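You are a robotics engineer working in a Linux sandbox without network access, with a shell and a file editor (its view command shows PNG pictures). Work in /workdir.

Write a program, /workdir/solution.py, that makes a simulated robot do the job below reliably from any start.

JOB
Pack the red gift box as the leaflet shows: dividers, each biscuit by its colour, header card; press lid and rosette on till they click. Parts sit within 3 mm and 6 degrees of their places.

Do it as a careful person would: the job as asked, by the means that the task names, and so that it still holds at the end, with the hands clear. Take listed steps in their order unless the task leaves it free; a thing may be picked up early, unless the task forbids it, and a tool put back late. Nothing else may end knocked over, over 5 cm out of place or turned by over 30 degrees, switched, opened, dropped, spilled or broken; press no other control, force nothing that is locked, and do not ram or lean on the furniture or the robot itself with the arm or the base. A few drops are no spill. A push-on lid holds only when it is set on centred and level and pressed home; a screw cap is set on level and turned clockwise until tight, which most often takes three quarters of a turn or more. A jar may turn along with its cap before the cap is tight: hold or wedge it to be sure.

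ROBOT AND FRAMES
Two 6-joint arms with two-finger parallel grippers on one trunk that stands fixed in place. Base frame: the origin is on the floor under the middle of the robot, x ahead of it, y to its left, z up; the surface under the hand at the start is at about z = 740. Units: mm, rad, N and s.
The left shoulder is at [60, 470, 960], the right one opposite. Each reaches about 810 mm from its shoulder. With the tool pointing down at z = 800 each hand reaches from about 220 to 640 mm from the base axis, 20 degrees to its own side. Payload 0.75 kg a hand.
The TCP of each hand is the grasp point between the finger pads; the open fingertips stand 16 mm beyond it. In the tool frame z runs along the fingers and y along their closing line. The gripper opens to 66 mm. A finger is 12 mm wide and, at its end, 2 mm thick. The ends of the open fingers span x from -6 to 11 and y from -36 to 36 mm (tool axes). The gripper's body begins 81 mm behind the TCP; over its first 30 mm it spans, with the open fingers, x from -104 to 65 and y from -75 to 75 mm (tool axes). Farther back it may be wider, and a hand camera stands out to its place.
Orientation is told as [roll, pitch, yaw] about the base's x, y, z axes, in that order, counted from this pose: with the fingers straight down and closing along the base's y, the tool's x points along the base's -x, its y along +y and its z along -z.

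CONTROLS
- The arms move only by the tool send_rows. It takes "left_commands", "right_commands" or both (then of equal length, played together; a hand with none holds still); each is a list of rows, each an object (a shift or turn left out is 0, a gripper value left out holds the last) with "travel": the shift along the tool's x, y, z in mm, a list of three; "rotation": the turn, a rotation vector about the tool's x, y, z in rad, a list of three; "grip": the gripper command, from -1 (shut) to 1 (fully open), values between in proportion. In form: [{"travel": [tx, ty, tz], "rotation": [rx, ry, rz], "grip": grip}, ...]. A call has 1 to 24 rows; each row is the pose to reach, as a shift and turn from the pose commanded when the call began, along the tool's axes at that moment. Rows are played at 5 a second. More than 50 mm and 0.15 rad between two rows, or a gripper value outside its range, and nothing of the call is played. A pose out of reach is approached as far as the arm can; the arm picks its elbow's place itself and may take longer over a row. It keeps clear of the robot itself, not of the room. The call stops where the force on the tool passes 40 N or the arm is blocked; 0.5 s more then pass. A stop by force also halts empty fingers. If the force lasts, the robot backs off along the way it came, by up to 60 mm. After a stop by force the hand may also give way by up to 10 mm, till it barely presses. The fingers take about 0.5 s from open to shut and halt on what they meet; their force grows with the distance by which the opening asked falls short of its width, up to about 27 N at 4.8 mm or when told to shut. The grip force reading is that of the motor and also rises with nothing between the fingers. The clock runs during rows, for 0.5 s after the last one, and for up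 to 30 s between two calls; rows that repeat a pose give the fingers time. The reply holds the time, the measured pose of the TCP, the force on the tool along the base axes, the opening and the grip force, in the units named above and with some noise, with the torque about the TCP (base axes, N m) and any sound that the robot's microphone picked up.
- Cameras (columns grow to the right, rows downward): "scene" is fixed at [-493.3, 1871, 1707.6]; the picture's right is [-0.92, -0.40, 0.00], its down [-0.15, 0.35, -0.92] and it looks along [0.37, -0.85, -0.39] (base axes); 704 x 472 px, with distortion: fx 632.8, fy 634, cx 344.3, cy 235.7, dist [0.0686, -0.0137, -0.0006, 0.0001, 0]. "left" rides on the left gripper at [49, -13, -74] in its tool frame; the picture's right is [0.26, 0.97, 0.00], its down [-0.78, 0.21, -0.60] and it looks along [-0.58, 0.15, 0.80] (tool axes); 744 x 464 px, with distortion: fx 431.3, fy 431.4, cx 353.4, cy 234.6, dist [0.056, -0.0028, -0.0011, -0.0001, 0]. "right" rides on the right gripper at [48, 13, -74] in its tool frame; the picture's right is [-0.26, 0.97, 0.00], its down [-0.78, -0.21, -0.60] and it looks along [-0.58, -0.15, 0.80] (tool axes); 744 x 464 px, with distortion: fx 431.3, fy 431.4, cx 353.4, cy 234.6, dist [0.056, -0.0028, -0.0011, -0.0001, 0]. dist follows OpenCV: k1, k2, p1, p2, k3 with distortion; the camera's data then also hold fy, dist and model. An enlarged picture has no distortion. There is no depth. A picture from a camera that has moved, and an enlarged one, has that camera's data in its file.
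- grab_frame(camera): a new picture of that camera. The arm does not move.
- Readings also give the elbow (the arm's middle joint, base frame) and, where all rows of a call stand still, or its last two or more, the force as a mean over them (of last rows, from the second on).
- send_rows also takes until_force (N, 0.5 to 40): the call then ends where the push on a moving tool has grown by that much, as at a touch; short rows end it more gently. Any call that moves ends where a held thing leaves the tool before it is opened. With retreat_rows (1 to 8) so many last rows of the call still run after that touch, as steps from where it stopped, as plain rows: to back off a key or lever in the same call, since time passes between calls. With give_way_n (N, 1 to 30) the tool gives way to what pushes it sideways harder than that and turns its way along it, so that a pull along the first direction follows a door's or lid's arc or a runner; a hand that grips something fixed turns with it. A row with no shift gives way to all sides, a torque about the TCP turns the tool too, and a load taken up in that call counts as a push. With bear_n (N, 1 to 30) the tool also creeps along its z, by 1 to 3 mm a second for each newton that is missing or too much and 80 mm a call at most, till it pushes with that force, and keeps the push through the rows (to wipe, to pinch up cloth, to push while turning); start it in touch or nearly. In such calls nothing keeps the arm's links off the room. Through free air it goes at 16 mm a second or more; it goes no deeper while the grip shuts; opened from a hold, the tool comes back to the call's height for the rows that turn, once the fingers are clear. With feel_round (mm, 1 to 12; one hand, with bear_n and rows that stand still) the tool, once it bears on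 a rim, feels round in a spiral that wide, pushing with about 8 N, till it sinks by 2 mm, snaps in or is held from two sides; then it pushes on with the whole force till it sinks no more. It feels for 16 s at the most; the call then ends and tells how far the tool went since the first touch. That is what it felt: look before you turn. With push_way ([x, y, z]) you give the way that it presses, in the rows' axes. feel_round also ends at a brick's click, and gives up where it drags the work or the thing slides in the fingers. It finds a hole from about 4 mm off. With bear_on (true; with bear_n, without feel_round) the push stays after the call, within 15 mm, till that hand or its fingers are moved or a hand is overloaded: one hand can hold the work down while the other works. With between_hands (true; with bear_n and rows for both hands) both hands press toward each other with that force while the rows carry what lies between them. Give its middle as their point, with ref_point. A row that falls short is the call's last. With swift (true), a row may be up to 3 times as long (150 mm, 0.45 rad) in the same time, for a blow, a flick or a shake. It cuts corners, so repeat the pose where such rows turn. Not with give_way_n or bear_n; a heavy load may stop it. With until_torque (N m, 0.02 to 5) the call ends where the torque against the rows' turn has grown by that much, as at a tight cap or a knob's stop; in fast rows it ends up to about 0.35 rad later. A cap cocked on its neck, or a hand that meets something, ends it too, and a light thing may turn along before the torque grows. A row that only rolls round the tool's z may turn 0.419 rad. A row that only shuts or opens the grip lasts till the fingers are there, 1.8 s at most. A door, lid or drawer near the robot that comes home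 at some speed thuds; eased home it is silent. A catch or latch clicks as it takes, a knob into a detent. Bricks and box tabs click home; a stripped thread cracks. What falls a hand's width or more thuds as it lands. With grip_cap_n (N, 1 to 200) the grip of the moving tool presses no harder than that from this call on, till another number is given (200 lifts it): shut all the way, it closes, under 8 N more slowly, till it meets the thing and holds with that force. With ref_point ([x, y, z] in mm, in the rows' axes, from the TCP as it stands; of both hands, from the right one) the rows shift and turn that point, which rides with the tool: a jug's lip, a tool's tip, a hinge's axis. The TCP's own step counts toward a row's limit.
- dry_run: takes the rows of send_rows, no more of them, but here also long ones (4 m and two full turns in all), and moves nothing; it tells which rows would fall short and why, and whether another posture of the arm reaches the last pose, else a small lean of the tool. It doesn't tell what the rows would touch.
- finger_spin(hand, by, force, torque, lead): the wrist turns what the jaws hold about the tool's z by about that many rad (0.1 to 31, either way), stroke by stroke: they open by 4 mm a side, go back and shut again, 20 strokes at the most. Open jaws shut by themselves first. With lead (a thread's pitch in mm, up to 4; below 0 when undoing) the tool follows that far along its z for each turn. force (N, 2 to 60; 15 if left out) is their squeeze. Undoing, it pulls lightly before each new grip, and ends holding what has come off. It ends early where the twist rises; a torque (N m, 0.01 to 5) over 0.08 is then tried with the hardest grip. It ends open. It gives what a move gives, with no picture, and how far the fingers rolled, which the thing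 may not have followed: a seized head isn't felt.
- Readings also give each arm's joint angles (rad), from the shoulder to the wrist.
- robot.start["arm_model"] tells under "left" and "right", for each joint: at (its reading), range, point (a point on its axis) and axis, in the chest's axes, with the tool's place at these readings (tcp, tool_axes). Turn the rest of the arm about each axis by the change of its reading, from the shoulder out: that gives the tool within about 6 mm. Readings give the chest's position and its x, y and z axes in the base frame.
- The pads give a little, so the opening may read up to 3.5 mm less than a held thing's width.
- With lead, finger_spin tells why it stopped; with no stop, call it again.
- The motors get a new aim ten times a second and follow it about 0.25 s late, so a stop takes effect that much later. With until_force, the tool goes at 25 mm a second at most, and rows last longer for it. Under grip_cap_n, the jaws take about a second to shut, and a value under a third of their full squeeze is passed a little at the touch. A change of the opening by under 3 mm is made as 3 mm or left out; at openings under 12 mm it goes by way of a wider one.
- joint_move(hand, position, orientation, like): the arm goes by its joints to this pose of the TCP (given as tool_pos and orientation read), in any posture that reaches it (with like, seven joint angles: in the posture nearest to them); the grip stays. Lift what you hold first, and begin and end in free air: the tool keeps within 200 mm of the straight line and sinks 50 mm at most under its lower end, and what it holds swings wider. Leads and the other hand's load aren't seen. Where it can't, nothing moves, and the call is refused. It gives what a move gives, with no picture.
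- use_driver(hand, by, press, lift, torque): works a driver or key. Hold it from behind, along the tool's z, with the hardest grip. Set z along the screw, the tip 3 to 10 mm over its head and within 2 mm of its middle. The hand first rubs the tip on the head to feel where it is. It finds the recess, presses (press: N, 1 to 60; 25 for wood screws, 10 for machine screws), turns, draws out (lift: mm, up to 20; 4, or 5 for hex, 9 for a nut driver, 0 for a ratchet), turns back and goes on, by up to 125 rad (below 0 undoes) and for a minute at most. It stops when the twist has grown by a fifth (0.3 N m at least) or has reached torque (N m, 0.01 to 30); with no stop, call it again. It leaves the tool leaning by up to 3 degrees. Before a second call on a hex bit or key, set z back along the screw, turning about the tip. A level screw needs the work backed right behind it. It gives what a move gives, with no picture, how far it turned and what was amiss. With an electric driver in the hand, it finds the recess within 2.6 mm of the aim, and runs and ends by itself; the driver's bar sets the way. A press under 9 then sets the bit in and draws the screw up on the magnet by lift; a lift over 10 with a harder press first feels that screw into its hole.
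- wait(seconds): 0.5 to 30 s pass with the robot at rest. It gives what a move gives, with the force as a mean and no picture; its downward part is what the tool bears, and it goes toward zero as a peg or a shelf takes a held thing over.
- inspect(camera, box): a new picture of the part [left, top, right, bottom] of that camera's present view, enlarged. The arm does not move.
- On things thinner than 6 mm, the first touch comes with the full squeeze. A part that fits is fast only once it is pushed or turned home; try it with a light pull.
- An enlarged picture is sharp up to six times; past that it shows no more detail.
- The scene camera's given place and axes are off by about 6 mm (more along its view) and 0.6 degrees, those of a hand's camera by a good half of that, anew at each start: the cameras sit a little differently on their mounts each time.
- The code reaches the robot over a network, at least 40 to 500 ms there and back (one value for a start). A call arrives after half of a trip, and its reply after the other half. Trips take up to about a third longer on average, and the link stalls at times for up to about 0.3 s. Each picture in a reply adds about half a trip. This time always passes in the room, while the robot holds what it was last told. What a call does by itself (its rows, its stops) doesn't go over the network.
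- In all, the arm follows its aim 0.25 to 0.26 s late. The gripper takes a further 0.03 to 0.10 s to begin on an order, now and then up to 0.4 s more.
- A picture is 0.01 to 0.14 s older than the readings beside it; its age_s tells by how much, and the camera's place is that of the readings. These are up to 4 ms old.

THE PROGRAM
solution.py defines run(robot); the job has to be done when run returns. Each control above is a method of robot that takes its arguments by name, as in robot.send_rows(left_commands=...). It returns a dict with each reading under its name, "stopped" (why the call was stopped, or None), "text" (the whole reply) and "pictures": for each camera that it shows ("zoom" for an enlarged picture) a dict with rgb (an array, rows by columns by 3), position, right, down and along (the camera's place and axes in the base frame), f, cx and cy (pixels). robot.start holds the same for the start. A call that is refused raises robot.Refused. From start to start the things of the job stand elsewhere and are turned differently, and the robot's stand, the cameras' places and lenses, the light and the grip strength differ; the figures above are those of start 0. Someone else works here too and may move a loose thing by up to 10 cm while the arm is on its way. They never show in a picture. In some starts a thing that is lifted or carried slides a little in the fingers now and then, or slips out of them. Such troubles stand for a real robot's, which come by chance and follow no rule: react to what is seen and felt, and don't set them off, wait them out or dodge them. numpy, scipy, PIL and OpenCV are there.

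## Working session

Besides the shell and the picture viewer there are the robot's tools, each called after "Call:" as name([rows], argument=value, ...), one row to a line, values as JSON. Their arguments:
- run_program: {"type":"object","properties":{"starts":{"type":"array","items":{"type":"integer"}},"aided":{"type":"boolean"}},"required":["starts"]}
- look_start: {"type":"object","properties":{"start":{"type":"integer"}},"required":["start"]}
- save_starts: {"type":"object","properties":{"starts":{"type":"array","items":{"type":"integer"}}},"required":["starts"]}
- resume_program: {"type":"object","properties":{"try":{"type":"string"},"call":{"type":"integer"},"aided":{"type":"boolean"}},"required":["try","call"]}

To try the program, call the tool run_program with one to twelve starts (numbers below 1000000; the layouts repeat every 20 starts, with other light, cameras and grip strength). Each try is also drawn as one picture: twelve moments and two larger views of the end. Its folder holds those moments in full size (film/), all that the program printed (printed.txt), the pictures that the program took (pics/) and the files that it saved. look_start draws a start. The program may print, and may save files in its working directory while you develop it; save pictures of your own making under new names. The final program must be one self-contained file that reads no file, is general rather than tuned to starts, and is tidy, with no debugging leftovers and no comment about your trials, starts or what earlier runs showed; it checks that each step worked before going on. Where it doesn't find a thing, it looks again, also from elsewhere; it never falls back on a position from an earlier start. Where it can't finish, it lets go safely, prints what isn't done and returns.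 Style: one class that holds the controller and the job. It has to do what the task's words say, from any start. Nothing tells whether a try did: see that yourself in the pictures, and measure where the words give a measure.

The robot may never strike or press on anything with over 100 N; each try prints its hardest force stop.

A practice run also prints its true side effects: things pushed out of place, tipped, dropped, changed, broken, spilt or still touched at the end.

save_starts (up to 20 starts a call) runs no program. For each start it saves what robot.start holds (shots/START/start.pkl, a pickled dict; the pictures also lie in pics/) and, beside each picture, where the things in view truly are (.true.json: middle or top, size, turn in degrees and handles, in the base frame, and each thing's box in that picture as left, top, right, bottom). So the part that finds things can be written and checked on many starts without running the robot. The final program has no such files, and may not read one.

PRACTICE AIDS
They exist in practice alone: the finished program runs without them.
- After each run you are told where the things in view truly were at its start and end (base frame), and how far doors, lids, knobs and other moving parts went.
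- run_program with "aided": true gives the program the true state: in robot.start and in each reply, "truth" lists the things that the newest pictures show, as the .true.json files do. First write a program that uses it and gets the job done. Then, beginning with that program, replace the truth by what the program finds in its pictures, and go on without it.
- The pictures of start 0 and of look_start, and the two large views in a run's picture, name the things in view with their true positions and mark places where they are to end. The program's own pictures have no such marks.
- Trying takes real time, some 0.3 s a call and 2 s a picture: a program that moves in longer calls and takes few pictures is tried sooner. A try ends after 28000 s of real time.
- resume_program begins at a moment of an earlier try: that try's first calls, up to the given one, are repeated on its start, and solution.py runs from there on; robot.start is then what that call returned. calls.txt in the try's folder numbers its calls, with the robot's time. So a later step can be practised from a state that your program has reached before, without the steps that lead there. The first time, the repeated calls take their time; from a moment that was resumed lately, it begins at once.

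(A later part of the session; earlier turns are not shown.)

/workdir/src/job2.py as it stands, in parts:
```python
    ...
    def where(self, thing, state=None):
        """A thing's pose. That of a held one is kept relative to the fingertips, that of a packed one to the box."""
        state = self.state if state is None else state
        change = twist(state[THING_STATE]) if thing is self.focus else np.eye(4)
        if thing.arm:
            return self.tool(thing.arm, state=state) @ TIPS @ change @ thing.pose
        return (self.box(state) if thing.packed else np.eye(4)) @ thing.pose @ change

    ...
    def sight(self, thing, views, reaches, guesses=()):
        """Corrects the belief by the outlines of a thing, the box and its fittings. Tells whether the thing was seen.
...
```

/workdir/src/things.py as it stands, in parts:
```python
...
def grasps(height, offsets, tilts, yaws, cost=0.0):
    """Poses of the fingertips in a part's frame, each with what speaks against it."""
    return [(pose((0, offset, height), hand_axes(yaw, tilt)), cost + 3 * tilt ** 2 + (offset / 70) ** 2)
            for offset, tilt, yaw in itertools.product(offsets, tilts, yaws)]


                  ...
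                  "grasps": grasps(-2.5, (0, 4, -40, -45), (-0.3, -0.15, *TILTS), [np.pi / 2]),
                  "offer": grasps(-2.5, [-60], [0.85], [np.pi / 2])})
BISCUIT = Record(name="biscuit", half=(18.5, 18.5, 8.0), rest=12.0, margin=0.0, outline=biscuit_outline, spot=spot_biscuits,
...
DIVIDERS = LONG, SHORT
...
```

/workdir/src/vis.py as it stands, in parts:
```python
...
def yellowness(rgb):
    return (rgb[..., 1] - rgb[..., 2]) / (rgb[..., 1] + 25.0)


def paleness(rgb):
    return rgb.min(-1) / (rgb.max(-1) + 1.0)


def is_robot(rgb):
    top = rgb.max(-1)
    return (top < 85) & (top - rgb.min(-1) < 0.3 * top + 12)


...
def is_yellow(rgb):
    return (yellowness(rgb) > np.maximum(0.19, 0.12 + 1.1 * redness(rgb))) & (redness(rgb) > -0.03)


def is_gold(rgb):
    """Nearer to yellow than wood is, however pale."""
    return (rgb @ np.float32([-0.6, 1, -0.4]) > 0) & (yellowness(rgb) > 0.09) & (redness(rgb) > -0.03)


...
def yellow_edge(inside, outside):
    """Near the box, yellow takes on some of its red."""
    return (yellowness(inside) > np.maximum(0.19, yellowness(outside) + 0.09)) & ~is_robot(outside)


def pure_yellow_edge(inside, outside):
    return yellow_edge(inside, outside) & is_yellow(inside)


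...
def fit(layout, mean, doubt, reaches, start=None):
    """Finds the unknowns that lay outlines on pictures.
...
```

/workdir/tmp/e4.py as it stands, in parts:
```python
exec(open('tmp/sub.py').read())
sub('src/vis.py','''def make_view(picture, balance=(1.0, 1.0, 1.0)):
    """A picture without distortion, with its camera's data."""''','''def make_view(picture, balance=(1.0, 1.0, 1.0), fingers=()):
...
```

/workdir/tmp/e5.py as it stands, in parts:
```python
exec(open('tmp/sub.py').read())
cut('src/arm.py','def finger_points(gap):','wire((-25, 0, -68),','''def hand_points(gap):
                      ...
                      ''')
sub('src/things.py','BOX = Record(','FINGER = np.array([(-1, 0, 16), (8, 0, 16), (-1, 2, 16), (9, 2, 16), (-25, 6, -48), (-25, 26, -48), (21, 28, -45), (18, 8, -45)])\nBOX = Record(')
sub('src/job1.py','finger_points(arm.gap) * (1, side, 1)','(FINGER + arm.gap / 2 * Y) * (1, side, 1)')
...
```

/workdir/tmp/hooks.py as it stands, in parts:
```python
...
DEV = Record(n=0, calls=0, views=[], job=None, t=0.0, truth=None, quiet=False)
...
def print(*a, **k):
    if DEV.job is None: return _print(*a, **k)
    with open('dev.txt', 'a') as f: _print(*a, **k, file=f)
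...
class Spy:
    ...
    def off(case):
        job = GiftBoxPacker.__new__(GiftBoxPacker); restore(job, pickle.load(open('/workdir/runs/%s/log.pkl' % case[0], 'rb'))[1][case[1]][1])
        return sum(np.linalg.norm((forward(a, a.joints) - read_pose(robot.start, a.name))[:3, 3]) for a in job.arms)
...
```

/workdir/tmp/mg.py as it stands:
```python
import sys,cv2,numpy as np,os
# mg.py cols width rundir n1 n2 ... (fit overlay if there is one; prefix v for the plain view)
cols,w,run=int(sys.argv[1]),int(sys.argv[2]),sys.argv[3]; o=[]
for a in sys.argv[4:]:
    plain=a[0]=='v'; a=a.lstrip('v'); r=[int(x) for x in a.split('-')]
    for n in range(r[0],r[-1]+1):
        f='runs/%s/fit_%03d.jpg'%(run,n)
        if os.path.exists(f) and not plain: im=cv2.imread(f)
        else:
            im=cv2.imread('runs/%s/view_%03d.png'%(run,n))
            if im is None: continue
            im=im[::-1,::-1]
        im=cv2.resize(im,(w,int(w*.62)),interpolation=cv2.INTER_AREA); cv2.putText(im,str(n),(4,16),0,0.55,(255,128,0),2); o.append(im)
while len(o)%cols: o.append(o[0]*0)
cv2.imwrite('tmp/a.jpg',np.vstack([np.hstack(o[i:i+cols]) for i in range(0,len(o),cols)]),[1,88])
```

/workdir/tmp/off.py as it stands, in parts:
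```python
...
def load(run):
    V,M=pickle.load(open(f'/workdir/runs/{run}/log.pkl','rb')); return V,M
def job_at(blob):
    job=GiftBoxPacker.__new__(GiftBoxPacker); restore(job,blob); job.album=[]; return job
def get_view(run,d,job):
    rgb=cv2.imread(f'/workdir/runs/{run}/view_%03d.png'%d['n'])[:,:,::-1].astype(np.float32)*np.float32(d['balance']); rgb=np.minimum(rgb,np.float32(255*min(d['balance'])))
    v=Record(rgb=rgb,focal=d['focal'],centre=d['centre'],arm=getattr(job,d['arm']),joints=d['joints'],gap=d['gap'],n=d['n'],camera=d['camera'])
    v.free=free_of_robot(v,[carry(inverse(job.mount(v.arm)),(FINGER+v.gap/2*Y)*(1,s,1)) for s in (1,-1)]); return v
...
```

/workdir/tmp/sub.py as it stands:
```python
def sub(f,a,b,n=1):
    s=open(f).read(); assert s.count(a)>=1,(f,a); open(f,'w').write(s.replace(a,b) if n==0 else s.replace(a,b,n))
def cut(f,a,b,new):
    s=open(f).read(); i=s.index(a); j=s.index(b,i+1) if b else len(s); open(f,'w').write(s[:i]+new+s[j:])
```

View /workdir/runs/043_start38/film.png

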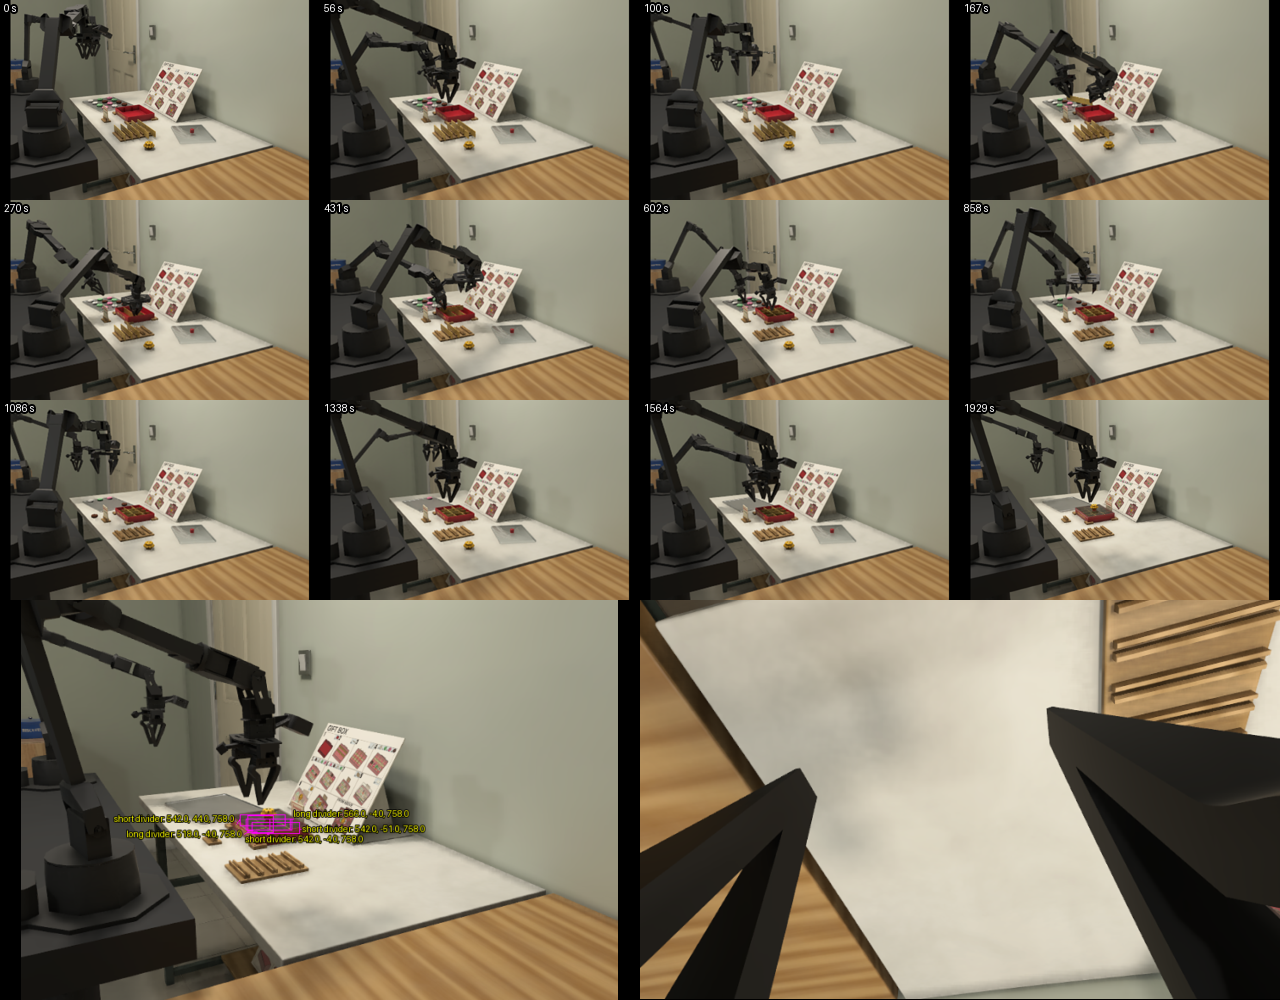

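```bash
cd /workdir && ls runs/043_start38 | grep -v "^fit_\|^view_" ; ls runs/043_start38/film; grep -n "stopped" runs/043_start38/dev.txt | cut -c1-220; sed -n '/PICK short/,/LEFT/p' runs/043_start45/dev.txt | cut -c1-250 | head -60
```

```text
calls.txt
dev.txt
film
film.png
log.pkl
pics
printed.txt
solution.py
00_0s.png
01_56s.png
02_100s.png
03_167s.png
04_270s.png
05_431s.png
06_602s.png
07_858s.png
08_1086s.png
09_1338s.png
10_1564s.png
11_1929s.png
582:   call 902 send_rows stopped: stopped in row 6 (right hand): the force on the tool passed its limit at 40 N (the readings are from after the stop); the commanded pose is now the measured one | right joints allow a t
613:   call 955 send_rows stopped: None | right joints allow a turn about the tool's z of: [2.618, -3.316] heard: snap stops so far: 1, the hardest at 40 N
PICK short divider None right cost 1.7 at [ 305.64 -348.04]  to [ 0. 48. 18.] offset 0.0 tilt 0.00 call 165 view 69
   sight False v69 13/35 rest 10/18 s1 41% in box [-139.1 -243.8 22.0 | 0.0 0.0 -0.8] 
Trouble: the short divider is not where it was
   slide True [1.4 0.9 1.9 | 0.1 -0.1 0.1] [ 3.  2. -1.] gap 65.9 call 168
box [ 444.07 -103.51] leaflet [137.8  114.61] -4
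long (420 -104 0) long (468 -103 0) short(335 -348 0) short(304 -348 0) short(272 -348 0) roset(290 -482 0) lid(588 -466 52) card(277 -102 0) brown(468 188 0) brown(405 259 0) pink(478 319 0) brown(462 119 0) green(411 325 0) green(474 253 0) pink(40
PICK short divider None right cost 1.8 at [ 335.39 -347.79]  to [-0. 48. 18.] offset 0.0 tilt 0.00 call 174 view 73
   sight False v73 15/37 rest 36/44 s2 44% in box [-109.4 -243.9 22.0 | 0.0 0.0 -0.2] 
Trouble: the short divider is not where it was
   slide True [0.4 0.3 -0.4 | 0.0 -0.1 0.0] [ 2.  1. -1.] gap 65.9 call 177
box [ 444.08 -103.35] leaflet [137.81 114.43] -4
long (420 -103 0) long (468 -103 0) short(336 -348 0) short(304 -348 1) short(273 -347 0) roset(289 -482 0) lid(588 -466 52) card(277 -102 0) brown(468 188 0) brown(405 259 0) pink(478 319 0) brown(462 119 0) green(411 325 0) green(474 253 0) pink(40
PICK short divider None right cost 1.8 at [ 272.89 -347.29]  to [ 0. 48. 18.] offset 0.0 tilt 0.00 call 183 view 77
   sight False v77 14/33 rest 9/56 s0 46% in box [-172.0 -243.4 22.0 | 0.0 0.0 -0.2] 
Trouble: the short divider is not where it was
   slide True [-0.5 0.0 -0.3 | -0.1 0.2 0.1] [-1.  0. -1.] gap 65.9 call 186
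box [ 444.11 -103.2 ] leaflet [137.79 114.26] -4
long (420 -103 0) long (468 -103 0) short(338 -347 0) short(303 -347 1) short(272 -347 0) roset(290 -481 0) lid(588 -466 52) card(277 -102 0) brown(468 188 0) brown(405 259 0) pink(478 319 0) brown(462 119 0) green(411 325 0) green(474 253 0) pink(40
PICK short divider None right cost 3.8 at [ 337.89 -347.04]  to [ 0. 48. 18.] offset 4.0 tilt 0.15 call 192 view 81
   sight False v81 13/33 rest 110/124 s6 43% in box [-107.0 -243.5 22.0 | 0.0 0.0 -0.2] 
Trouble: the short divider is not where it was
   slide True [-0.4 0.8 -1.5 | 0.0 0.1 0.1] [ 6.  3. -0.] gap 65.9 call 195
box [ 444.09 -103.16] leaflet [137.8  114.23] -4
long (420 -103 0) long (468 -103 0) short(336 -347 0) short(305 -347 0) short(272 -348 0) roset(290 -481 0) lid(588 -466 52) card(277 -102 0) brown(468 188 0) brown(405 259 0) pink(478 319 0) brown(462 119 0) green(411 325 0) green(474 253 0) pink(40
PICK short divider None right cost 3.9 at [ 304.64 -347.29]  to [ 0. 48. 18.] offset 4.0 tilt 0.15 call 201 view 85
   sight True v85 19/33 rest 85/109 s6 62% in box [-141.1 -243.4 22.0 | -0.0 -0.0 0.9] 
   slide True [-0.5 -0.4 0.2 | 0.0 0.0 -0.1] [-3. -2.  2.] gap 13.0 call 205
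   settle 0 True [-0.5 -0.4 0.2 | 0.0 0.0 -0.1]
   slide True [-0.5 0.3 -1.2 | -0.1 0.2 0.1] [ 1.  1. -1.] gap 13.0 call 206
   settle 2 True [-0.2 0.4 -0.3 | 0.2 0.1 0.1]
   slide True [0.4 0.3 -0.2 | 0.0 0.0 -0.0] [ 4.  1. -2.] gap 1.4 call 210
   sight True v86 88/98 rest 189/245 s8 91% in box [1.4 49.1 66.3 | 0.6 -0.5 -89.7] in hand [1.1 -0.0 -0.3 | -0.0 -0.2 -0.1]
   slide True [-0.7 0.9 3.1 | 0.3 -0.0 0.1] [-4. -3.  0.] gap 1.4 call 217
   settle 2 True [0.2 0.6 1.3 | -0.0 0.0 0.1]
   sight True v88 87/95 rest 179/203 s2 93% in box [0.3 48.8 56.6 | -0.1 0.2 -90.0] in hand [1.2 0.0 -0.6 | -0.1 0.1 0.0]
   settle 1 True [0.4 -0.2 1.4 | -0.2 0.3 0.0]
   settle 0 True [0.4 -0.2 -0.0 | -0.2 0.3 0.0]
   slide True [-1.4 -1.0 -2.1 | -0.4 0.2 0.2] [-8. -9. -2.] gap 1.4 call 223
   sight True v90 86/89 rest 177/189 s2 98% in box [-1.4 46.7 44.9 | -0.4 0.2 -90.0] in hand [1.4 0.0 -0.6 | -0.3 0.3 0.2]
   SINKS 29 True height 27.4
   settle 1 True [0.1 0.6 0.3 | 0.4 -0.0 0.1]
   slide True [0.0 1.8 0.1 | 0.3 -0.1 -0.0] [ 8. 11. -0.] gap 1.4 call 227
   sight True v92 88/90 rest 155/168 s3 99% in box [-0.3 49.1 38.1 | 0.3 0.1 -89.9] in hand [1.2 0.1 -1.1 | -0.2 0.4 0.2]
   SINKS 20 True height 20.2
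   slide True [-0.6 -0.6 0.4 | -0.0 -0.0 -0.1] [-7. -9. -0.] gap 1.4 call 230
   sight True v94 34/38 rest 140/159 s7 93% in box [0.7 48.6 17.7 | 0.1 -0.0 -90.1] in hand [1.3 -0.1 -0.2 | -0.3 0.2 0.1]
   SINKS 0 True height -0.2
   slide True [-1.2 -1.0 -7.0 | -0.4 0.3 0.1] [ 9. 10. -3.] gap 12.5 call 234
   sight True v96 60/60 rest 229/251 s6 102% in box [-0.0 47.8 16.5 | 0.4 0.2 -90.2] 
   LEFT short divider True [-0.0 -0.2 -1.5 | 0.4 -0.1 -0.2] TRUE [0.8 -0.0 0.0] 0.8
PICK short divider None right cost 3.6 at [ 272.39 -348.04]  to [ 0.  0. 18.] offset 4.0 tilt 0.00 call 237 view 98
   sight False v98 14/32 rest 11/57 s3 48% in box [-172.0 -244.1 22.0 | 0.0 0.0 -0.2] 
Trouble: the short divider is not where it was
   slide True [0.0 0.0 0.1 | -0.1 -0.1 -0.3] [2. 0. 1.] gap 65.9 call 240
box [ 443.81 -103.26] leaflet [138.12 114.28] -4
long (420 -103 0) long (468 -103 0) short(444 -55 -90) short(335 -348 0) short(273 -348 0) roset(289 -482 0) lid(588 -466 52) card(277 -102 0) brown(468 188 0) brown(405 259 0) pink(478 319 0) brown(462 119 0) green(411 325 0) green(474 253 0) pink(4
PICK short divider None right cost 5.5 at [ 335.14 -347.79]  to [ 0.  0. 18.] offset 4.0 tilt 0.00 call 246 view 102
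   sight False v102 14/35 rest 37/45 s1 44% in box [-109.6 -244.1 22.0 | 0.0 0.0 -0.2] 
Trouble: the short divider is not where it was
   slide True [-0.8 -0.8 -1.4 | -0.2 0.2 -0.1] [-1. -2. -4.] gap 65.9 call 249
```

```bash
cd /workdir && python tmp/mg.py 2 744 043_start45 v69 69 v85 85
```

```text
(no output)
```

View /workdir/tmp/a.jpg

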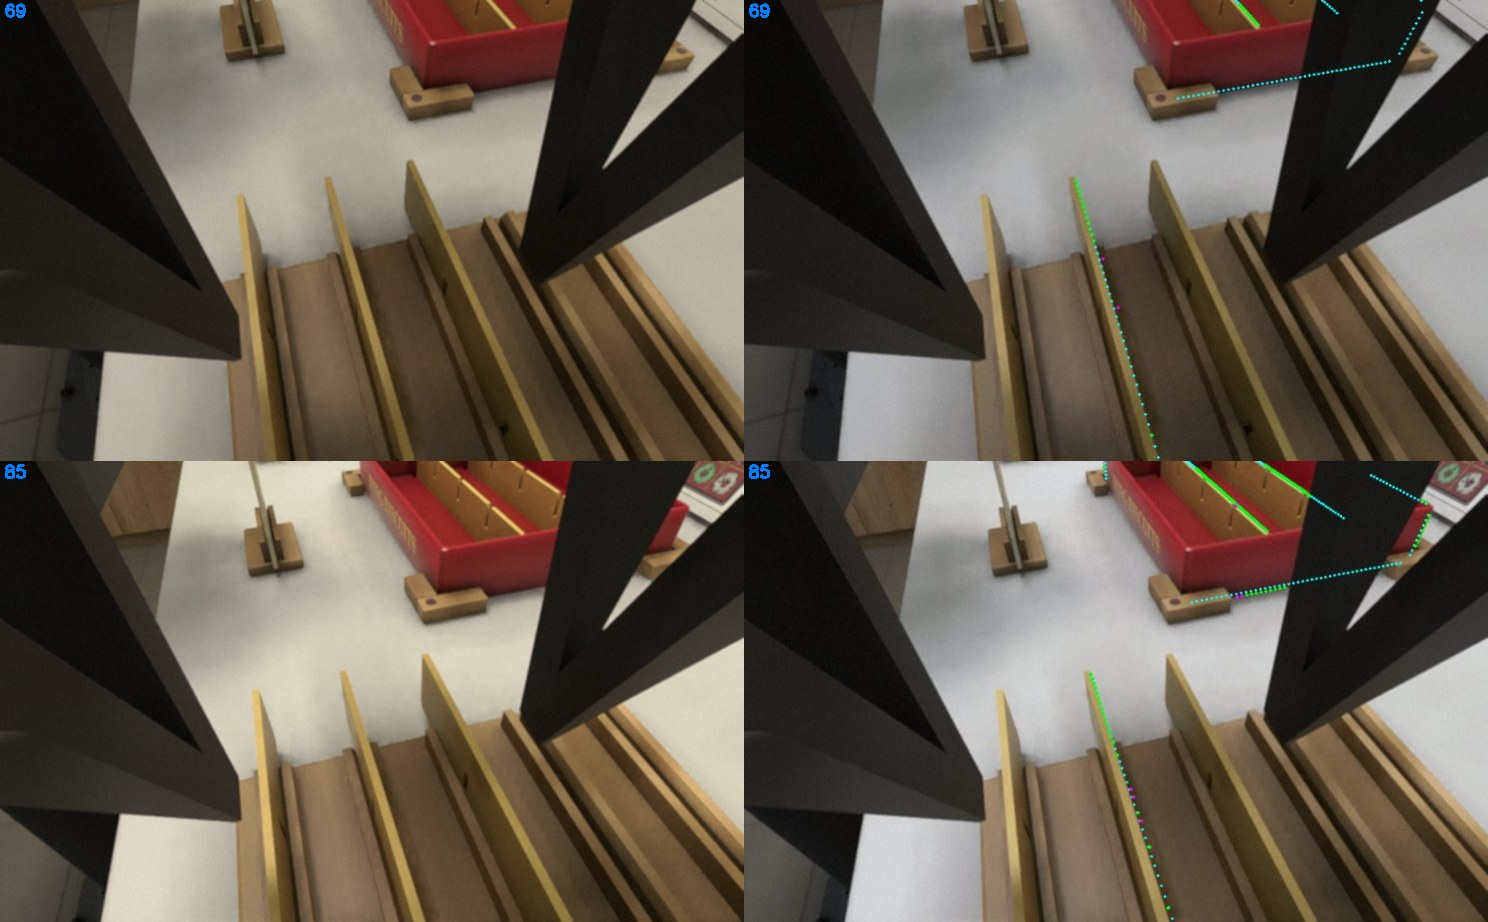

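```bash
cd /workdir && cat > tmp/d3.py <<'E'
exec(open('tmp/off.py').read())
DEV.quiet=True
def v1(inside, outside):
    return is_yellow(inside) & (yellowness(inside) > yellowness(outside) + 0.09) & ~(is_robot(outside) & (yellowness(outside) < 0.08))
def v2(inside, outside):
    return is_yellow(inside) & (yellowness(inside) > yellowness(outside) + 0.06) & ~(is_robot(outside) & (yellowness(outside) < 0.08))
def v3(inside, outside):
    g=lambda c: (c @ np.float32([-0.6, 1, -0.4]))/(c[...,1]+25)
    return is_yellow(inside) & (g(inside) > g(outside) + 0.04) & ~(is_robot(outside) & (yellowness(outside) < 0.08))
old=pure_yellow_edge
R={k:[] for k in 'o123'}
for d in sorted(glob.glob('runs/043*')+glob.glob('runs/038*')):
    run=d.split('/')[1]; V,M=load(run)
    for v in V:
        if v['who'] not in('<listcomp>','close_on'): continue
        job=job_at(v['state']); t=job.focus
        if t is None or t.kind not in DIVIDERS or t.arm or t.packed: continue
        row=[]
        for k,f in zip('o123',(old,v1,v2,v3)):
            pure_yellow_edge=f
            job=job_at(v['state']); t=job.focus; view=get_view(run,v,job)
            ok=job.sight(t,[view],(12,7,3,1.5,1)); h=DEV.fit.split()[1].split('/'); p=job.where(t)[:2,3]
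            T=[np.array(x['centre'][:2]) for x in v['truth'] if 'divider' in x['name']]
            e=min((p-q for q in T),key=np.linalg.norm)
            R[k].append((ok,int(h[0])/max(1,int(h[1])),*e)); row.append('%d %s/%s %.1f %.1f'%(ok,*h,*e))
        if R['o'][-1][1]<0.7 or min(R[k][-1][1] for k in '123')<0.7: print(run,v['n'],' | '.join(row))
for k in R:
    a=np.array(R[k]); print(k,len(a),a[:,0].mean(),np.percentile(a[:,1],[0,10,50]),a[:,2:].std(0))
E
python tmp/d3.py
```

```text
038_start38 42 1 46/69 -6.0 -4.5 | 1 47/69 -6.0 -4.5 | 1 64/69 -6.0 -4.5 | 1 67/69 -6.0 -4.5
038_start41 29 1 33/57 1.3 -2.5 | 1 32/57 1.2 -2.5 | 1 45/57 1.3 -2.5 | 1 53/57 1.3 -2.5
038_start41 42 1 33/58 0.7 -2.5 | 1 33/58 0.7 -2.5 | 1 40/58 0.8 -2.5 | 1 53/58 0.8 -2.5
038_start41 55 1 23/38 2.0 -3.3 | 1 23/38 2.0 -3.3 | 1 18/38 1.6 -3.2 | 1 38/38 1.6 -3.2
038_start41 68 1 22/37 1.1 -3.3 | 1 22/37 1.1 -3.3 | 1 21/37 0.5 -3.2 | 1 36/37 0.5 -3.2
038_start41 81 1 26/37 1.3 -2.5 | 1 26/37 1.3 -2.5 | 1 21/37 0.6 -2.5 | 1 36/37 0.6 -2.5
038_start42 57 1 48/70 -0.0 1.7 | 1 50/70 -0.0 1.7 | 1 67/70 -0.0 1.7 | 1 70/70 -0.0 1.7
038_start42 70 1 40/70 -0.4 2.2 | 1 41/70 -0.4 2.2 | 1 58/70 -0.4 2.2 | 1 70/70 -0.4 2.2
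038_start42 99 1 29/53 1.2 -1.5 | 1 29/53 1.2 -1.5 | 1 49/53 1.1 -1.5 | 1 53/53 1.1 -1.5
038_start47 42 1 39/57 2.5 2.7 | 1 38/57 2.5 2.7 | 1 47/57 2.5 2.7 | 1 50/57 2.5 2.7
038_start52 57 1 37/59 -3.0 0.2 | 1 37/59 -3.0 0.2 | 1 51/59 -3.0 0.2 | 1 53/59 -3.0 0.2
038_start52 70 1 40/59 -3.0 0.2 | 1 40/59 -3.0 0.2 | 1 56/59 -3.0 0.2 | 1 55/59 -3.0 0.2
038_start52 83 1 24/39 -1.4 -1.3 | 1 23/34 -1.8 -1.2 | 1 32/34 -1.8 -1.2 | 1 38/34 -1.8 -1.2
038_start52 96 1 27/36 -1.8 -1.3 | 1 22/36 -2.1 -1.3 | 1 32/37 -2.2 -1.2 | 1 39/37 -2.2 -1.2
038_start54 42 1 34/59 0.1 -4.0 | 1 34/59 0.1 -4.0 | 1 48/59 0.1 -4.0 | 1 56/59 0.1 -4.0
038_start54 55 1 33/50 -0.3 -4.0 | 1 38/49 -0.2 -4.0 | 1 40/50 -0.3 -4.0 | 1 52/52 -0.3 -4.0
038_start54 81 1 20/33 0.2 -4.0 | 1 18/34 -0.6 -4.0 | 1 26/34 -0.6 -4.0 | 1 31/34 -0.6 -4.0
038_start57 43 1 26/55 0.2 3.0 | 1 28/51 0.2 3.0 | 1 35/55 0.2 3.0 | 1 52/54 0.2 3.0
038_start57 56 1 19/35 -0.1 3.0 | 1 21/35 -0.1 3.0 | 1 25/35 -0.0 3.0 | 1 33/35 -0.0 3.0
038_start57 69 1 21/35 0.9 2.3 | 1 20/34 0.8 2.2 | 1 21/34 0.7 2.2 | 1 35/36 0.2 2.2
038_start57 82 1 18/37 0.7 2.2 | 1 18/37 0.7 2.2 | 1 19/37 0.9 2.2 | 1 34/37 0.2 2.2
038_start57 95 1 26/36 0.1 1.5 | 1 26/36 0.1 1.5 | 1 25/36 0.1 1.5 | 1 35/36 -0.5 1.5
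038_start66 42 1 35/52 -6.6 -0.7 | 1 37/51 -6.6 -0.7 | 1 46/52 -6.7 -0.8 | 1 51/52 -6.6 -0.8
043_start38 45 1 48/69 -5.0 -4.4 | 1 49/69 -5.0 -4.4 | 1 63/69 -5.0 -4.4 | 1 66/69 -5.0 -4.4
043_start42 29 1 43/69 1.3 0.4 | 1 44/69 1.3 0.4 | 1 66/69 1.3 0.4 | 1 70/69 1.3 0.4
043_start42 42 1 38/70 1.4 0.7 | 1 39/70 1.4 0.7 | 1 57/70 1.4 0.7 | 1 71/70 1.4 0.7
043_start42 71 0 20/52 2.2 -1.6 | 0 20/52 2.2 -1.6 | 1 49/52 2.0 -1.6 | 1 52/52 2.0 -1.6
043_start42 75 1 30/52 1.9 -0.1 | 1 30/52 1.9 -0.1 | 1 48/52 1.7 -0.1 | 1 52/52 1.7 -0.1
043_start45 43 1 25/53 3.4 2.7 | 1 29/52 3.4 2.7 | 1 37/52 3.4 2.7 | 1 50/52 3.4 2.7
043_start45 69 0 13/35 5.6 2.0 | 0 15/35 5.6 2.0 | 1 20/35 3.8 2.0 | 1 35/34 3.8 2.0
043_start45 73 0 15/37 3.4 2.2 | 0 16/37 3.4 2.2 | 1 22/37 3.2 2.2 | 1 38/37 3.2 2.2
043_start45 77 0 14/33 4.9 2.7 | 1 19/33 3.8 2.7 | 1 29/33 3.8 2.7 | 1 37/33 3.8 2.7
043_start45 81 0 13/33 5.9 3.0 | 0 14/33 5.9 3.0 | 1 20/33 4.2 3.0 | 1 32/33 4.2 3.0
043_start45 85 1 19/33 4.1 2.7 | 1 19/33 4.1 2.7 | 1 25/34 4.0 2.7 | 1 32/34 3.7 2.7
043_start45 98 0 14/32 4.4 2.0 | 1 18/32 3.6 2.0 | 1 28/32 3.3 2.0 | 1 35/32 3.3 2.0
043_start45 102 0 14/35 3.1 2.2 | 0 15/34 3.1 2.2 | 1 25/34 3.3 2.2 | 1 35/34 3.3 2.2
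043_start45 106 1 24/37 3.9 2.0 | 1 29/35 4.1 2.0 | 1 30/44 4.0 2.0 | 1 51/49 3.8 2.0
043_start45 119 1 19/37 3.4 2.5 | 1 22/37 3.4 2.5 | 1 34/37 3.4 2.5 | 1 37/37 3.4 2.5
043_start49 29 1 36/58 -1.5 0.1 | 1 38/58 -1.5 0.1 | 1 47/58 -1.5 0.1 | 1 56/58 -1.5 0.1
043_start49 42 1 38/57 -1.9 0.1 | 1 39/57 -1.9 0.1 | 1 53/57 -1.9 0.1 | 1 57/57 -1.9 0.1
043_start49 70 1 24/36 -1.3 1.1 | 1 20/36 -1.5 1.1 | 1 33/36 -1.5 1.1 | 1 38/36 -1.5 1.1
043_start49 83 1 21/38 -1.5 1.3 | 1 21/38 -1.5 1.3 | 1 36/38 -1.5 1.3 | 1 38/38 -1.5 1.3
043_start52 43 1 35/54 -1.2 -2.7 | 1 40/54 -1.2 -2.7 | 1 52/54 -1.2 -2.7 | 1 52/54 -1.2 -2.7
043_start52 69 1 22/38 -0.8 -1.6 | 1 23/38 -0.8 -1.6 | 1 35/38 -0.8 -1.6 | 1 38/38 -0.8 -1.6
043_start52 82 1 20/36 -0.2 -0.6 | 1 21/35 -0.2 -0.6 | 1 29/34 -0.5 -0.7 | 1 37/34 -0.5 -0.7
043_start52 95 1 19/39 -0.4 -0.6 | 1 19/39 -0.4 -0.6 | 1 33/39 -0.4 -0.6 | 1 39/39 -0.4 -0.6
043_start54 44 1 33/58 -1.4 -6.9 | 1 33/58 -1.4 -6.9 | 1 43/58 -1.4 -6.9 | 1 51/58 -1.4 -6.9
043_start54 83 1 18/30 -0.6 -3.9 | 1 19/31 -1.5 -3.9 | 1 25/33 -1.5 -3.9 | 1 36/33 -1.4 -3.9
o 87 0.9195402298850575 [0.37 0.48 0.69] [3.17 2.8 ]
1 87 0.9425287356321839 [0.38 0.55 0.71] [3.14 2.8 ]
2 87 1.0 [0.47 0.66 0.92] [3.06 2.8 ]
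3 87 1.0 [0.81 0.93 1.  ] [3.05 2.8 ]
```

```bash
cd /workdir && python - <<'E'
exec(open('tmp/sub.py').read())
sub('src/vis.py','''def paleness(rgb):''','''def goldness(rgb):
    """Above zero where a colour is nearer to yellow than wood is, however pale."""
    return rgb @ np.float32([-0.6, 1, -0.4]) / (rgb[..., 1] + 25.0)


def paleness(rgb):''')
sub('src/vis.py','''    """Nearer to yellow than wood is, however pale."""
    return (rgb @ np.float32([-0.6, 1, -0.4]) > 0) & (yellowness(rgb) > 0.09)''','''    return (goldness(rgb) > 0) & (yellowness(rgb) > 0.09)''')
sub('src/vis.py','''def pure_yellow_edge(inside, outside):
    return yellow_edge(inside, outside) & is_yellow(inside)
''','''def gold_edge(inside, outside):
    return is_yellow(inside) & (goldness(inside) > goldness(outside) + 0.04) & ~is_robot(outside)
''')
sub('src/things.py','pure_yellow_edge','gold_edge')
s=open('tmp/d3.py').read().replace('pure_yellow_edge','gold_edge').replace("zip('o123',(old,v1,v2,v3))","zip('o3',(old,v3))").replace("for k in 'o123'","for k in 'o3'").replace("for k in '123'","for k in '3'")
open('tmp/d3.py','w').write(s)
E
python tmp/d3.py
```

```text
o 87 1.0 [0.78 0.9  0.97] [3.05 2.8 ]
3 87 1.0 [0.81 0.93 1.  ] [3.05 2.8 ]
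```

```bash
cd /workdir && sed -n '/mark step1 /,/mark step2 /p' runs/043_start38/dev.txt | cut -c1-200 | grep -v settle | head -50; echo; sed -n '/PICK lid/,$p' runs/043_start38/dev.txt | cut -c1-200| grep -v settle
```

```text
== mark step1 call 151 t 276 view 60 cpu 23
PICK short divider None right cost 5.0 at [ 365.69 -252.9 ] MEET to [ 0. 48. 18.] offset -60.0 tilt 0.85 call 151 view 60
   sight True v60 48/54 rest 0/0 s0 91% in box [-171.8 -243.3 22.0 | -0.0 0.0 180.0] 
   slide True [-0.9 0.4 -1.1 | -0.1 0.2 -0.2] [-5. -6. -1.] gap 12.5 call 157
   slide True [0.4 1.3 0.8 | 0.2 -0.1 -0.1] [-4. -7.  2.] gap 12.5 call 158
   slide True [-1.8 -1.5 -3.5 | -0.2 0.2 -0.1] [ 2.  2. -2.] gap 1.5 call 163
   sight True v61 51/53 rest 251/288 s10 99% in box [-95.3 -28.7 108.2 | 0.1 -0.1 23.0] in hand [0.3 0.1 0.4 | -0.0 -0.2 0.0]
   slide True [0.1 -1.0 -2.3 | -0.2 0.1 0.1] [ 9.  3. -2.] gap 1.5 call 170
TAKE left cost 3.3 offset -40.0 tilt 0.45 call 170 view 63
   sight True v63 41/41 rest 145/161 s4 103% in box [-95.2 -31.3 108.5 | -0.7 1.3 -157.2] in hand [-4.8 -0.0 28.0 | -107.1 0.0 -144.6]
   slide True [-1.7 0.0 -0.3 | 0.0 0.2 -0.3] [ 1. -2. -1.] gap 13.2 call 174
   slide True [0.4 -0.5 1.2 | -0.1 -0.2 0.2] [ 6. -9. -0.] gap 13.2 call 177
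   slide True [-0.4 -1.6 -2.7 | -0.3 0.2 -0.0] [-4. -3. -2.] gap 26.4 call 180
   sight True v64 83/110 rest 198/270 s6 72% in box [-0.5 48.4 61.4 | 0.8 -1.0 -90.3] in hand [2.4 0.1 2.2 | 0.0 -1.0 0.1]
   slide True [-1.7 -1.0 -1.2 | 0.0 0.3 0.1] [-6.  8.  2.] gap 1.5 call 185
   sight True v66 102/112 rest 163/238 s6 90% in box [-0.4 48.1 54.8 | 0.3 -0.2 -90.3] in hand [2.4 0.1 1.8 | 0.1 -1.5 0.0]
   slide True [0.2 0.2 -0.5 | -0.0 0.1 -0.1] [ 2. -3.  0.] gap 1.5 call 193
   sight True v68 106/107 rest 152/221 s3 100% in box [0.3 48.8 46.6 | -0.1 -0.4 -90.0] in hand [2.5 0.1 1.3 | 0.3 -1.7 -0.1]
   SINKS 29 True height 28.8
   slide True [-0.4 -1.1 -0.1 | -0.1 0.1 -0.1] [-5.  8.  0.] gap 1.5 call 197
   sight True v70 99/102 rest 151/175 s9 98% in box [-0.1 46.8 38.3 | -0.5 -0.0 -90.1] in hand [2.3 0.1 1.9 | 0.6 -1.5 -0.2]
   SINKS 20 True height 20.6
   slide True [1.6 -3.3 12.0 | -0.7 -0.9 -0.3] [-6.  6.  6.] gap 1.5 call 200
   sight True v72 36/38 rest 129/144 s6 98% in box [0.9 44.5 31.2 | 0.6 -1.6 -90.2] in hand [2.0 -0.0 1.3 | 0.4 -2.0 -0.4]
   SINKS 0 False height 14.9
   slide True [-0.2 -1.0 -3.1 | -0.1 0.4 0.0] [ 12. -16.  -0.] gap 1.5 call 203
   sight True v74 91/113 rest 178/256 s10 78% in box [-0.2 43.8 58.5 | 0.4 -0.8 -90.2] in hand [2.4 0.1 1.5 | 0.0 -1.8 -0.0]
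   slide True [-0.3 0.2 1.9 | -0.0 0.0 0.2] [-4.  6.  1.] gap 1.5 call 206
   sight True v76 104/111 rest 171/245 s6 94% in box [0.2 47.9 57.2 | 0.0 -0.1 -89.9] in hand [2.3 -0.0 1.3 | 0.1 -1.8 0.0]
   slide True [-1.7 0.9 -1.5 | 0.0 0.4 -0.0] [-2.  2.  1.] gap 1.5 call 209
   sight True v78 82/107 rest 147/200 s3 73% in box [-1.8 48.5 45.5 | -0.5 0.1 -90.3] in hand [2.4 -0.2 1.2 | 0.4 -1.8 0.1]
   SINKS 29 True height 27.9
   slide True [-0.3 -0.6 -0.3 | -0.1 0.0 -0.1] [ 3. -3. -0.] gap 1.5 call 213
   sight True v80 100/102 rest 147/171 s3 99% in box [-0.1 48.4 37.7 | -0.2 -0.2 -90.3] in hand [2.4 -0.0 1.4 | 0.5 -1.8 -0.2]
   SINKS 20 True height 19.7
   slide True [1.0 -3.0 11.8 | -0.6 -0.9 0.1] [ 5. -8.  6.] gap 1.5 call 216
   sight True v82 37/38 rest 148/161 s4 101% in box [0.5 45.1 31.2 | 0.7 -1.5 -89.8] in hand [2.3 -0.1 1.1 | 0.4 -2.3 -0.3]
   SINKS 0 False height 14.9
   slide True [-0.8 -0.2 -4.3 | -0.0 0.4 -0.2] [ 12. -16.   0.] gap 1.5 call 219
   sight True v84 99/114 rest 168/246 s4 85% in box [-0.3 44.8 57.5 | 0.5 -0.7 -90.0] in hand [2.4 0.1 1.3 | 0.0 -2.0 -0.0]
   slide True [-1.0 0.0 -1.0 | -0.0 0.2 0.0] [ 5. -6. -1.] gap 1.5 call 222
   sight True v86 104/111 rest 183/263 s5 94% in box [-1.0 47.7 54.4 | -0.2 0.0 -90.0] in hand [2.3 -0.0 1.1 | 0.1 -1.9 0.0]
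   slide True [0.3 -1.0 -0.5 | -0.1 -0.1 -0.1] [  6. -10.   1.] gap 1.5 call 228
   sight True v88 71/105 rest 163/215 s2 63% in box [0.6 47.1 46.4 | -0.1 -0.4 -90.2] in hand [2.5 -0.1 1.2 | 0.3 -2.0 0.0]
   SINKS 29 True height 28.6
   slide True [-0.2 -1.4 0.5 | -0.3 -0.1 -0.1] [  9. -12.  -0.] gap 1.5 call 231
   sight True v90 101/102 rest 154/176 s5 100% in box [-0.4 46.7 37.9 | -0.5 -0.4 -89.8] in hand [2.8 0.1 1.7 | 0.6 -1.9 -0.2]
   SINKS 20 True height 19.9
   slide True [0.8 -2.9 11.5 | -0.8 -0.5 -0.0] [-8. 10.  6.] gap 1.5 call 234
   sight True v92 38/38 rest 163/178 s4 103% in box [0.4 44.7 30.8 | 0.2 -1.3 -90.2] in hand [2.6 -0.0 1.1 | 0.5 -2.3 -0.3]

PICK lid None right cost 2.7 at [ 666.09 -374.7 ]  to [ 0.   0.  37.5] offset 0.0 tilt 0.60 call 876 view 274
   sight True v274 109/109 rest 0/0 s3 101% in box [129.4 -363.0 8.7 | 0.1 -0.1 -19.3] 
   slide True [-0.9 -0.9 -1.4 | 0.1 0.3 0.2] [ 2.  1. -1.] gap 34.3 call 880
   slide True [0.3 -0.1 0.5 | -0.0 -0.2 0.0] [ 1. -2. -1.] gap 34.3 call 881
   slide True [-1.1 -0.0 -4.8 | -0.2 0.6 -0.1] [-3. -1. -2.] gap 16.7 call 883
   slide True [-0.4 -0.3 0.3 | 0.0 0.1 -0.3] [ 2.  1. -3.] gap 16.7 call 888
   sight True v275 194/222 rest 200/291 s12 73% in box [-0.7 -2.1 58.1 | 0.2 0.2 -0.3] in hand [0.1 -0.2 0.0 | -0.1 -0.0 -0.0]
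   slide True [-0.1 0.7 -0.3 | -0.1 0.1 0.2] [ 1.  1. -2.] gap 16.7 call 891
   sight True v277 163/218 rest 173/287 s8 52% in box [-0.4 0.6 49.7 | -0.1 0.1 0.2] in hand [0.0 -0.1 0.2 | -0.2 -0.0 -0.1]
   slide True [1.4 0.7 5.2 | 0.2 -0.5 -0.1] [2. 0. 2.] gap 16.7 call 898
   sight True v279 140/187 rest 156/278 s7 55% in box [0.3 -1.3 39.0 | 0.1 0.1 0.1] in hand [0.6 -0.5 -0.6 | -0.2 0.6 0.0]
   SINKS -4 True height 1.5
   call 902 send_rows stopped: stopped in row 6 (right hand): the force on the tool passed its limit at 40 N (the readings are from after the stop); the commanded pose is now the measured one | right 
   PRESS 2 [-12. -11.   2.]
   sight True v281 155/213 rest 236/306 s12 69% in box [0.4 -0.5 37.3 | 0.1 0.1 0.1] 
   LEFT lid True [0.4 -0.5 -0.2 | 0.1 0.1 0.1] 
== mark step18 call 908 t 1830 view 283 cpu 273
PICK rosette None right cost 3.8 at [ 425.34 -418.95]  to [ 0.  0. 53.] offset 0.0 tilt 0.45 call 908 view 283
   sight True v283 48/53 rest 0/0 s1 84% in box [-113.2 -411.7 13.2 | -0.1 -0.3 -89.7] 
   slide True [-0.0 1.4 -0.8 | 0.1 0.0 0.2] [-3. -2. -2.] gap 59.6 call 913
   slide True [-0.1 0.5 -1.9 | -0.0 0.1 0.0] [ 1.  0. -2.] gap 59.6 call 915
   slide True [-0.8 -0.2 -0.4 | -0.1 0.1 0.0] [-2. -1. -1.] gap 41.8 call 918
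   slide True [0.9 0.7 6.3 | 0.4 -0.4 -0.2] [-16. -15.  -1.] gap 41.8 call 922
   sight True v284 86/101 rest 237/448 s17 81% in box [1.8 0.8 81.9 | 1.1 0.9 44.9] in hand [0.5 -0.3 3.7 | -1.3 0.7 0.2]
   slide True [-0.4 -1.6 -6.4 | -0.3 0.2 -0.1] [18. 16. -2.] gap 41.8 call 925
   sight True v286 87/112 rest 219/497 s3 74% in box [-0.5 0.9 73.5 | 0.8 -0.0 45.1] in hand [0.2 -0.1 3.7 | -1.9 0.8 0.2]
   slide True [-1.0 -0.6 -2.8 | -0.3 0.3 0.1] [ 4.  6. -1.] gap 41.8 call 939
   sight True v288 79/100 rest 197/434 s13 74% in box [0.9 0.5 58.4 | 1.7 -3.3 45.5] in hand [-0.3 -0.1 4.1 | -2.1 -3.1 0.2]
   SINKS 8 True height 6.9
   slide True [1.0 1.3 2.4 | 0.3 -0.3 -0.2] [-8. -8. -2.] gap 41.8 call 943
   sight True v290 75/100 rest 196/423 s5 72% in box [0.7 0.6 54.7 | 1.3 -2.5 44.8] in hand [-0.6 0.0 3.9 | -2.2 -5.4 0.3]
   SINKS -1 True height 2.9
   slide True [0.0 -0.1 -2.3 | -0.1 0.0 -0.1] [15. 14.  0.] gap 55.9 call 947
   sight True v292 75/106 rest 304/521 s5 65% in box [0.1 0.1 54.0 | 1.9 -0.9 45.0] 
   LEFT rosette True [0.1 0.1 1.0 | 2.1 -0.1 -0.0] 
   fit sight_box<touch v294 59/59 rest 0/0 s2 102%
   slide True [0.7 -0.6 -1.4 | -0.1 -0.1 -0.1] [11. 11. -2.] gap 0.0 call 954
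   call 955 send_rows stopped: None | right joints allow a turn about the tool's z of: [2.618, -3.316] heard: snap stops so far: 1, the hardest at 40 N
   PRESS 1 [-7. -7. 16.]
   sight True v295 71/96 rest 243/475 s9 60% in box [-0.3 -0.9 56.2 | -1.4 -0.2 45.0] 
   LEFT rosette True [-0.3 -0.9 3.2 | -1.2 -0.7 0.0] 
== mark step19 call 960 t 1918 view 297 cpu 279
The box is packed.
calls 962 views 297 cpu 279
```

```bash
cd /workdir && for d in runs/03[3-9]* runs/043*; do awk -v d=$d '/^PICK/{p=$2" "$3} /^TAKE/{p=p" T"} /sight/{s=$0} /SINKS.*False/{ if (p ~ /divider/) {sub(/.*in box/,"",s); sub(/in hand.*/,"",s); print d, p, $2, $5, s}}' $d/dev.txt 2>/dev/null; done; grep -c "LEFT short" runs/03[3-9]*/dev.txt runs/043*/dev.txt | awk -F: '{s+=$2} END{print s}'
```

```text
runs/036_start33 short divider T 0 15.9  [0.9 44.7 31.8 | 0.8 -1.8 -90.5] 
runs/038_start38 short divider 0 14.8  [1.2 2.1 31.4 | 1.7 0.0 -89.8] 
runs/043_start38 short divider T 0 14.9  [0.9 44.5 31.2 | 0.6 -1.6 -90.2] 
runs/043_start38 short divider T 0 14.9  [0.5 45.1 31.2 | 0.7 -1.5 -89.8] 
runs/043_start38 short divider T 0 14.0  [0.4 44.7 30.8 | 0.2 -1.3 -90.2] 
runs/043_start42 short divider 0 17.9  [0.5 1.3 28.0 | 5.5 -4.4 -90.3] 
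runs/043_start42 short divider 0 17.1  [0.6 -45.0 34.1 | 1.4 0.1 -90.1] 
runs/043_start54 short divider 0 13.6  [0.3 -45.9 31.4 | 0.4 0.1 -90.1] 
runs/043_start66 long divider 20 24.7  [-23.2 0.2 37.3 | -3.2 -0.2 0.3] 
runs/043_start66 long divider 20 26.1  [-19.8 0.0 44.0 | 0.0 -0.6 -0.4] 
63
```

```bash
cd /workdir && python - <<'E'
exec(open('tmp/sub.py').read())
sub('src/things.py','''                  "offer": grasps(-2.5, [-60], [0.85], [np.pi / 2])})''','''                  "offer": grasps(-2.5, [-60], [0.85], [np.pi / 2]),
                  "stages": ((23, 28, 0.6 * Y), (9, 12.5, 1.3 * X), (0, 10))})''')
E
ls -d runs/*start22*; d=$(ls -d runs/*start22* | tail -1); head -20 $d/dev.txt; python tmp/mg.py 3 496 $(basename $d) v0-8; ls shots/22/pics
```

```text
runs/029_start22
runs/037_start22
   fit calibrate_camera<prepare v0 204/205 rest 0/0 s3 98%
   fit calibrate_camera<prepare v2 68/208 rest 0/0 s4 30%
   fit calibrate_camera<prepare v4 41/208 rest 0/0 s5 5%
   fit calibrate_camera<prepare v6 17/208 rest 0/0 s3 5%
   fit calibrate_camera<prepare v8 16/189 rest 0/0 s0 5%
  dev_run:2045
  trial:2093
  prepare:1272
 RuntimeError('the right camera does not show its fingers')
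calls 27 views 10 cpu 2
000_left.json
000_left.png
000_left.true.json
000_right.json
000_right.png
000_right.true.json
000_scene.json
000_scene.png
000_scene.true.json
```

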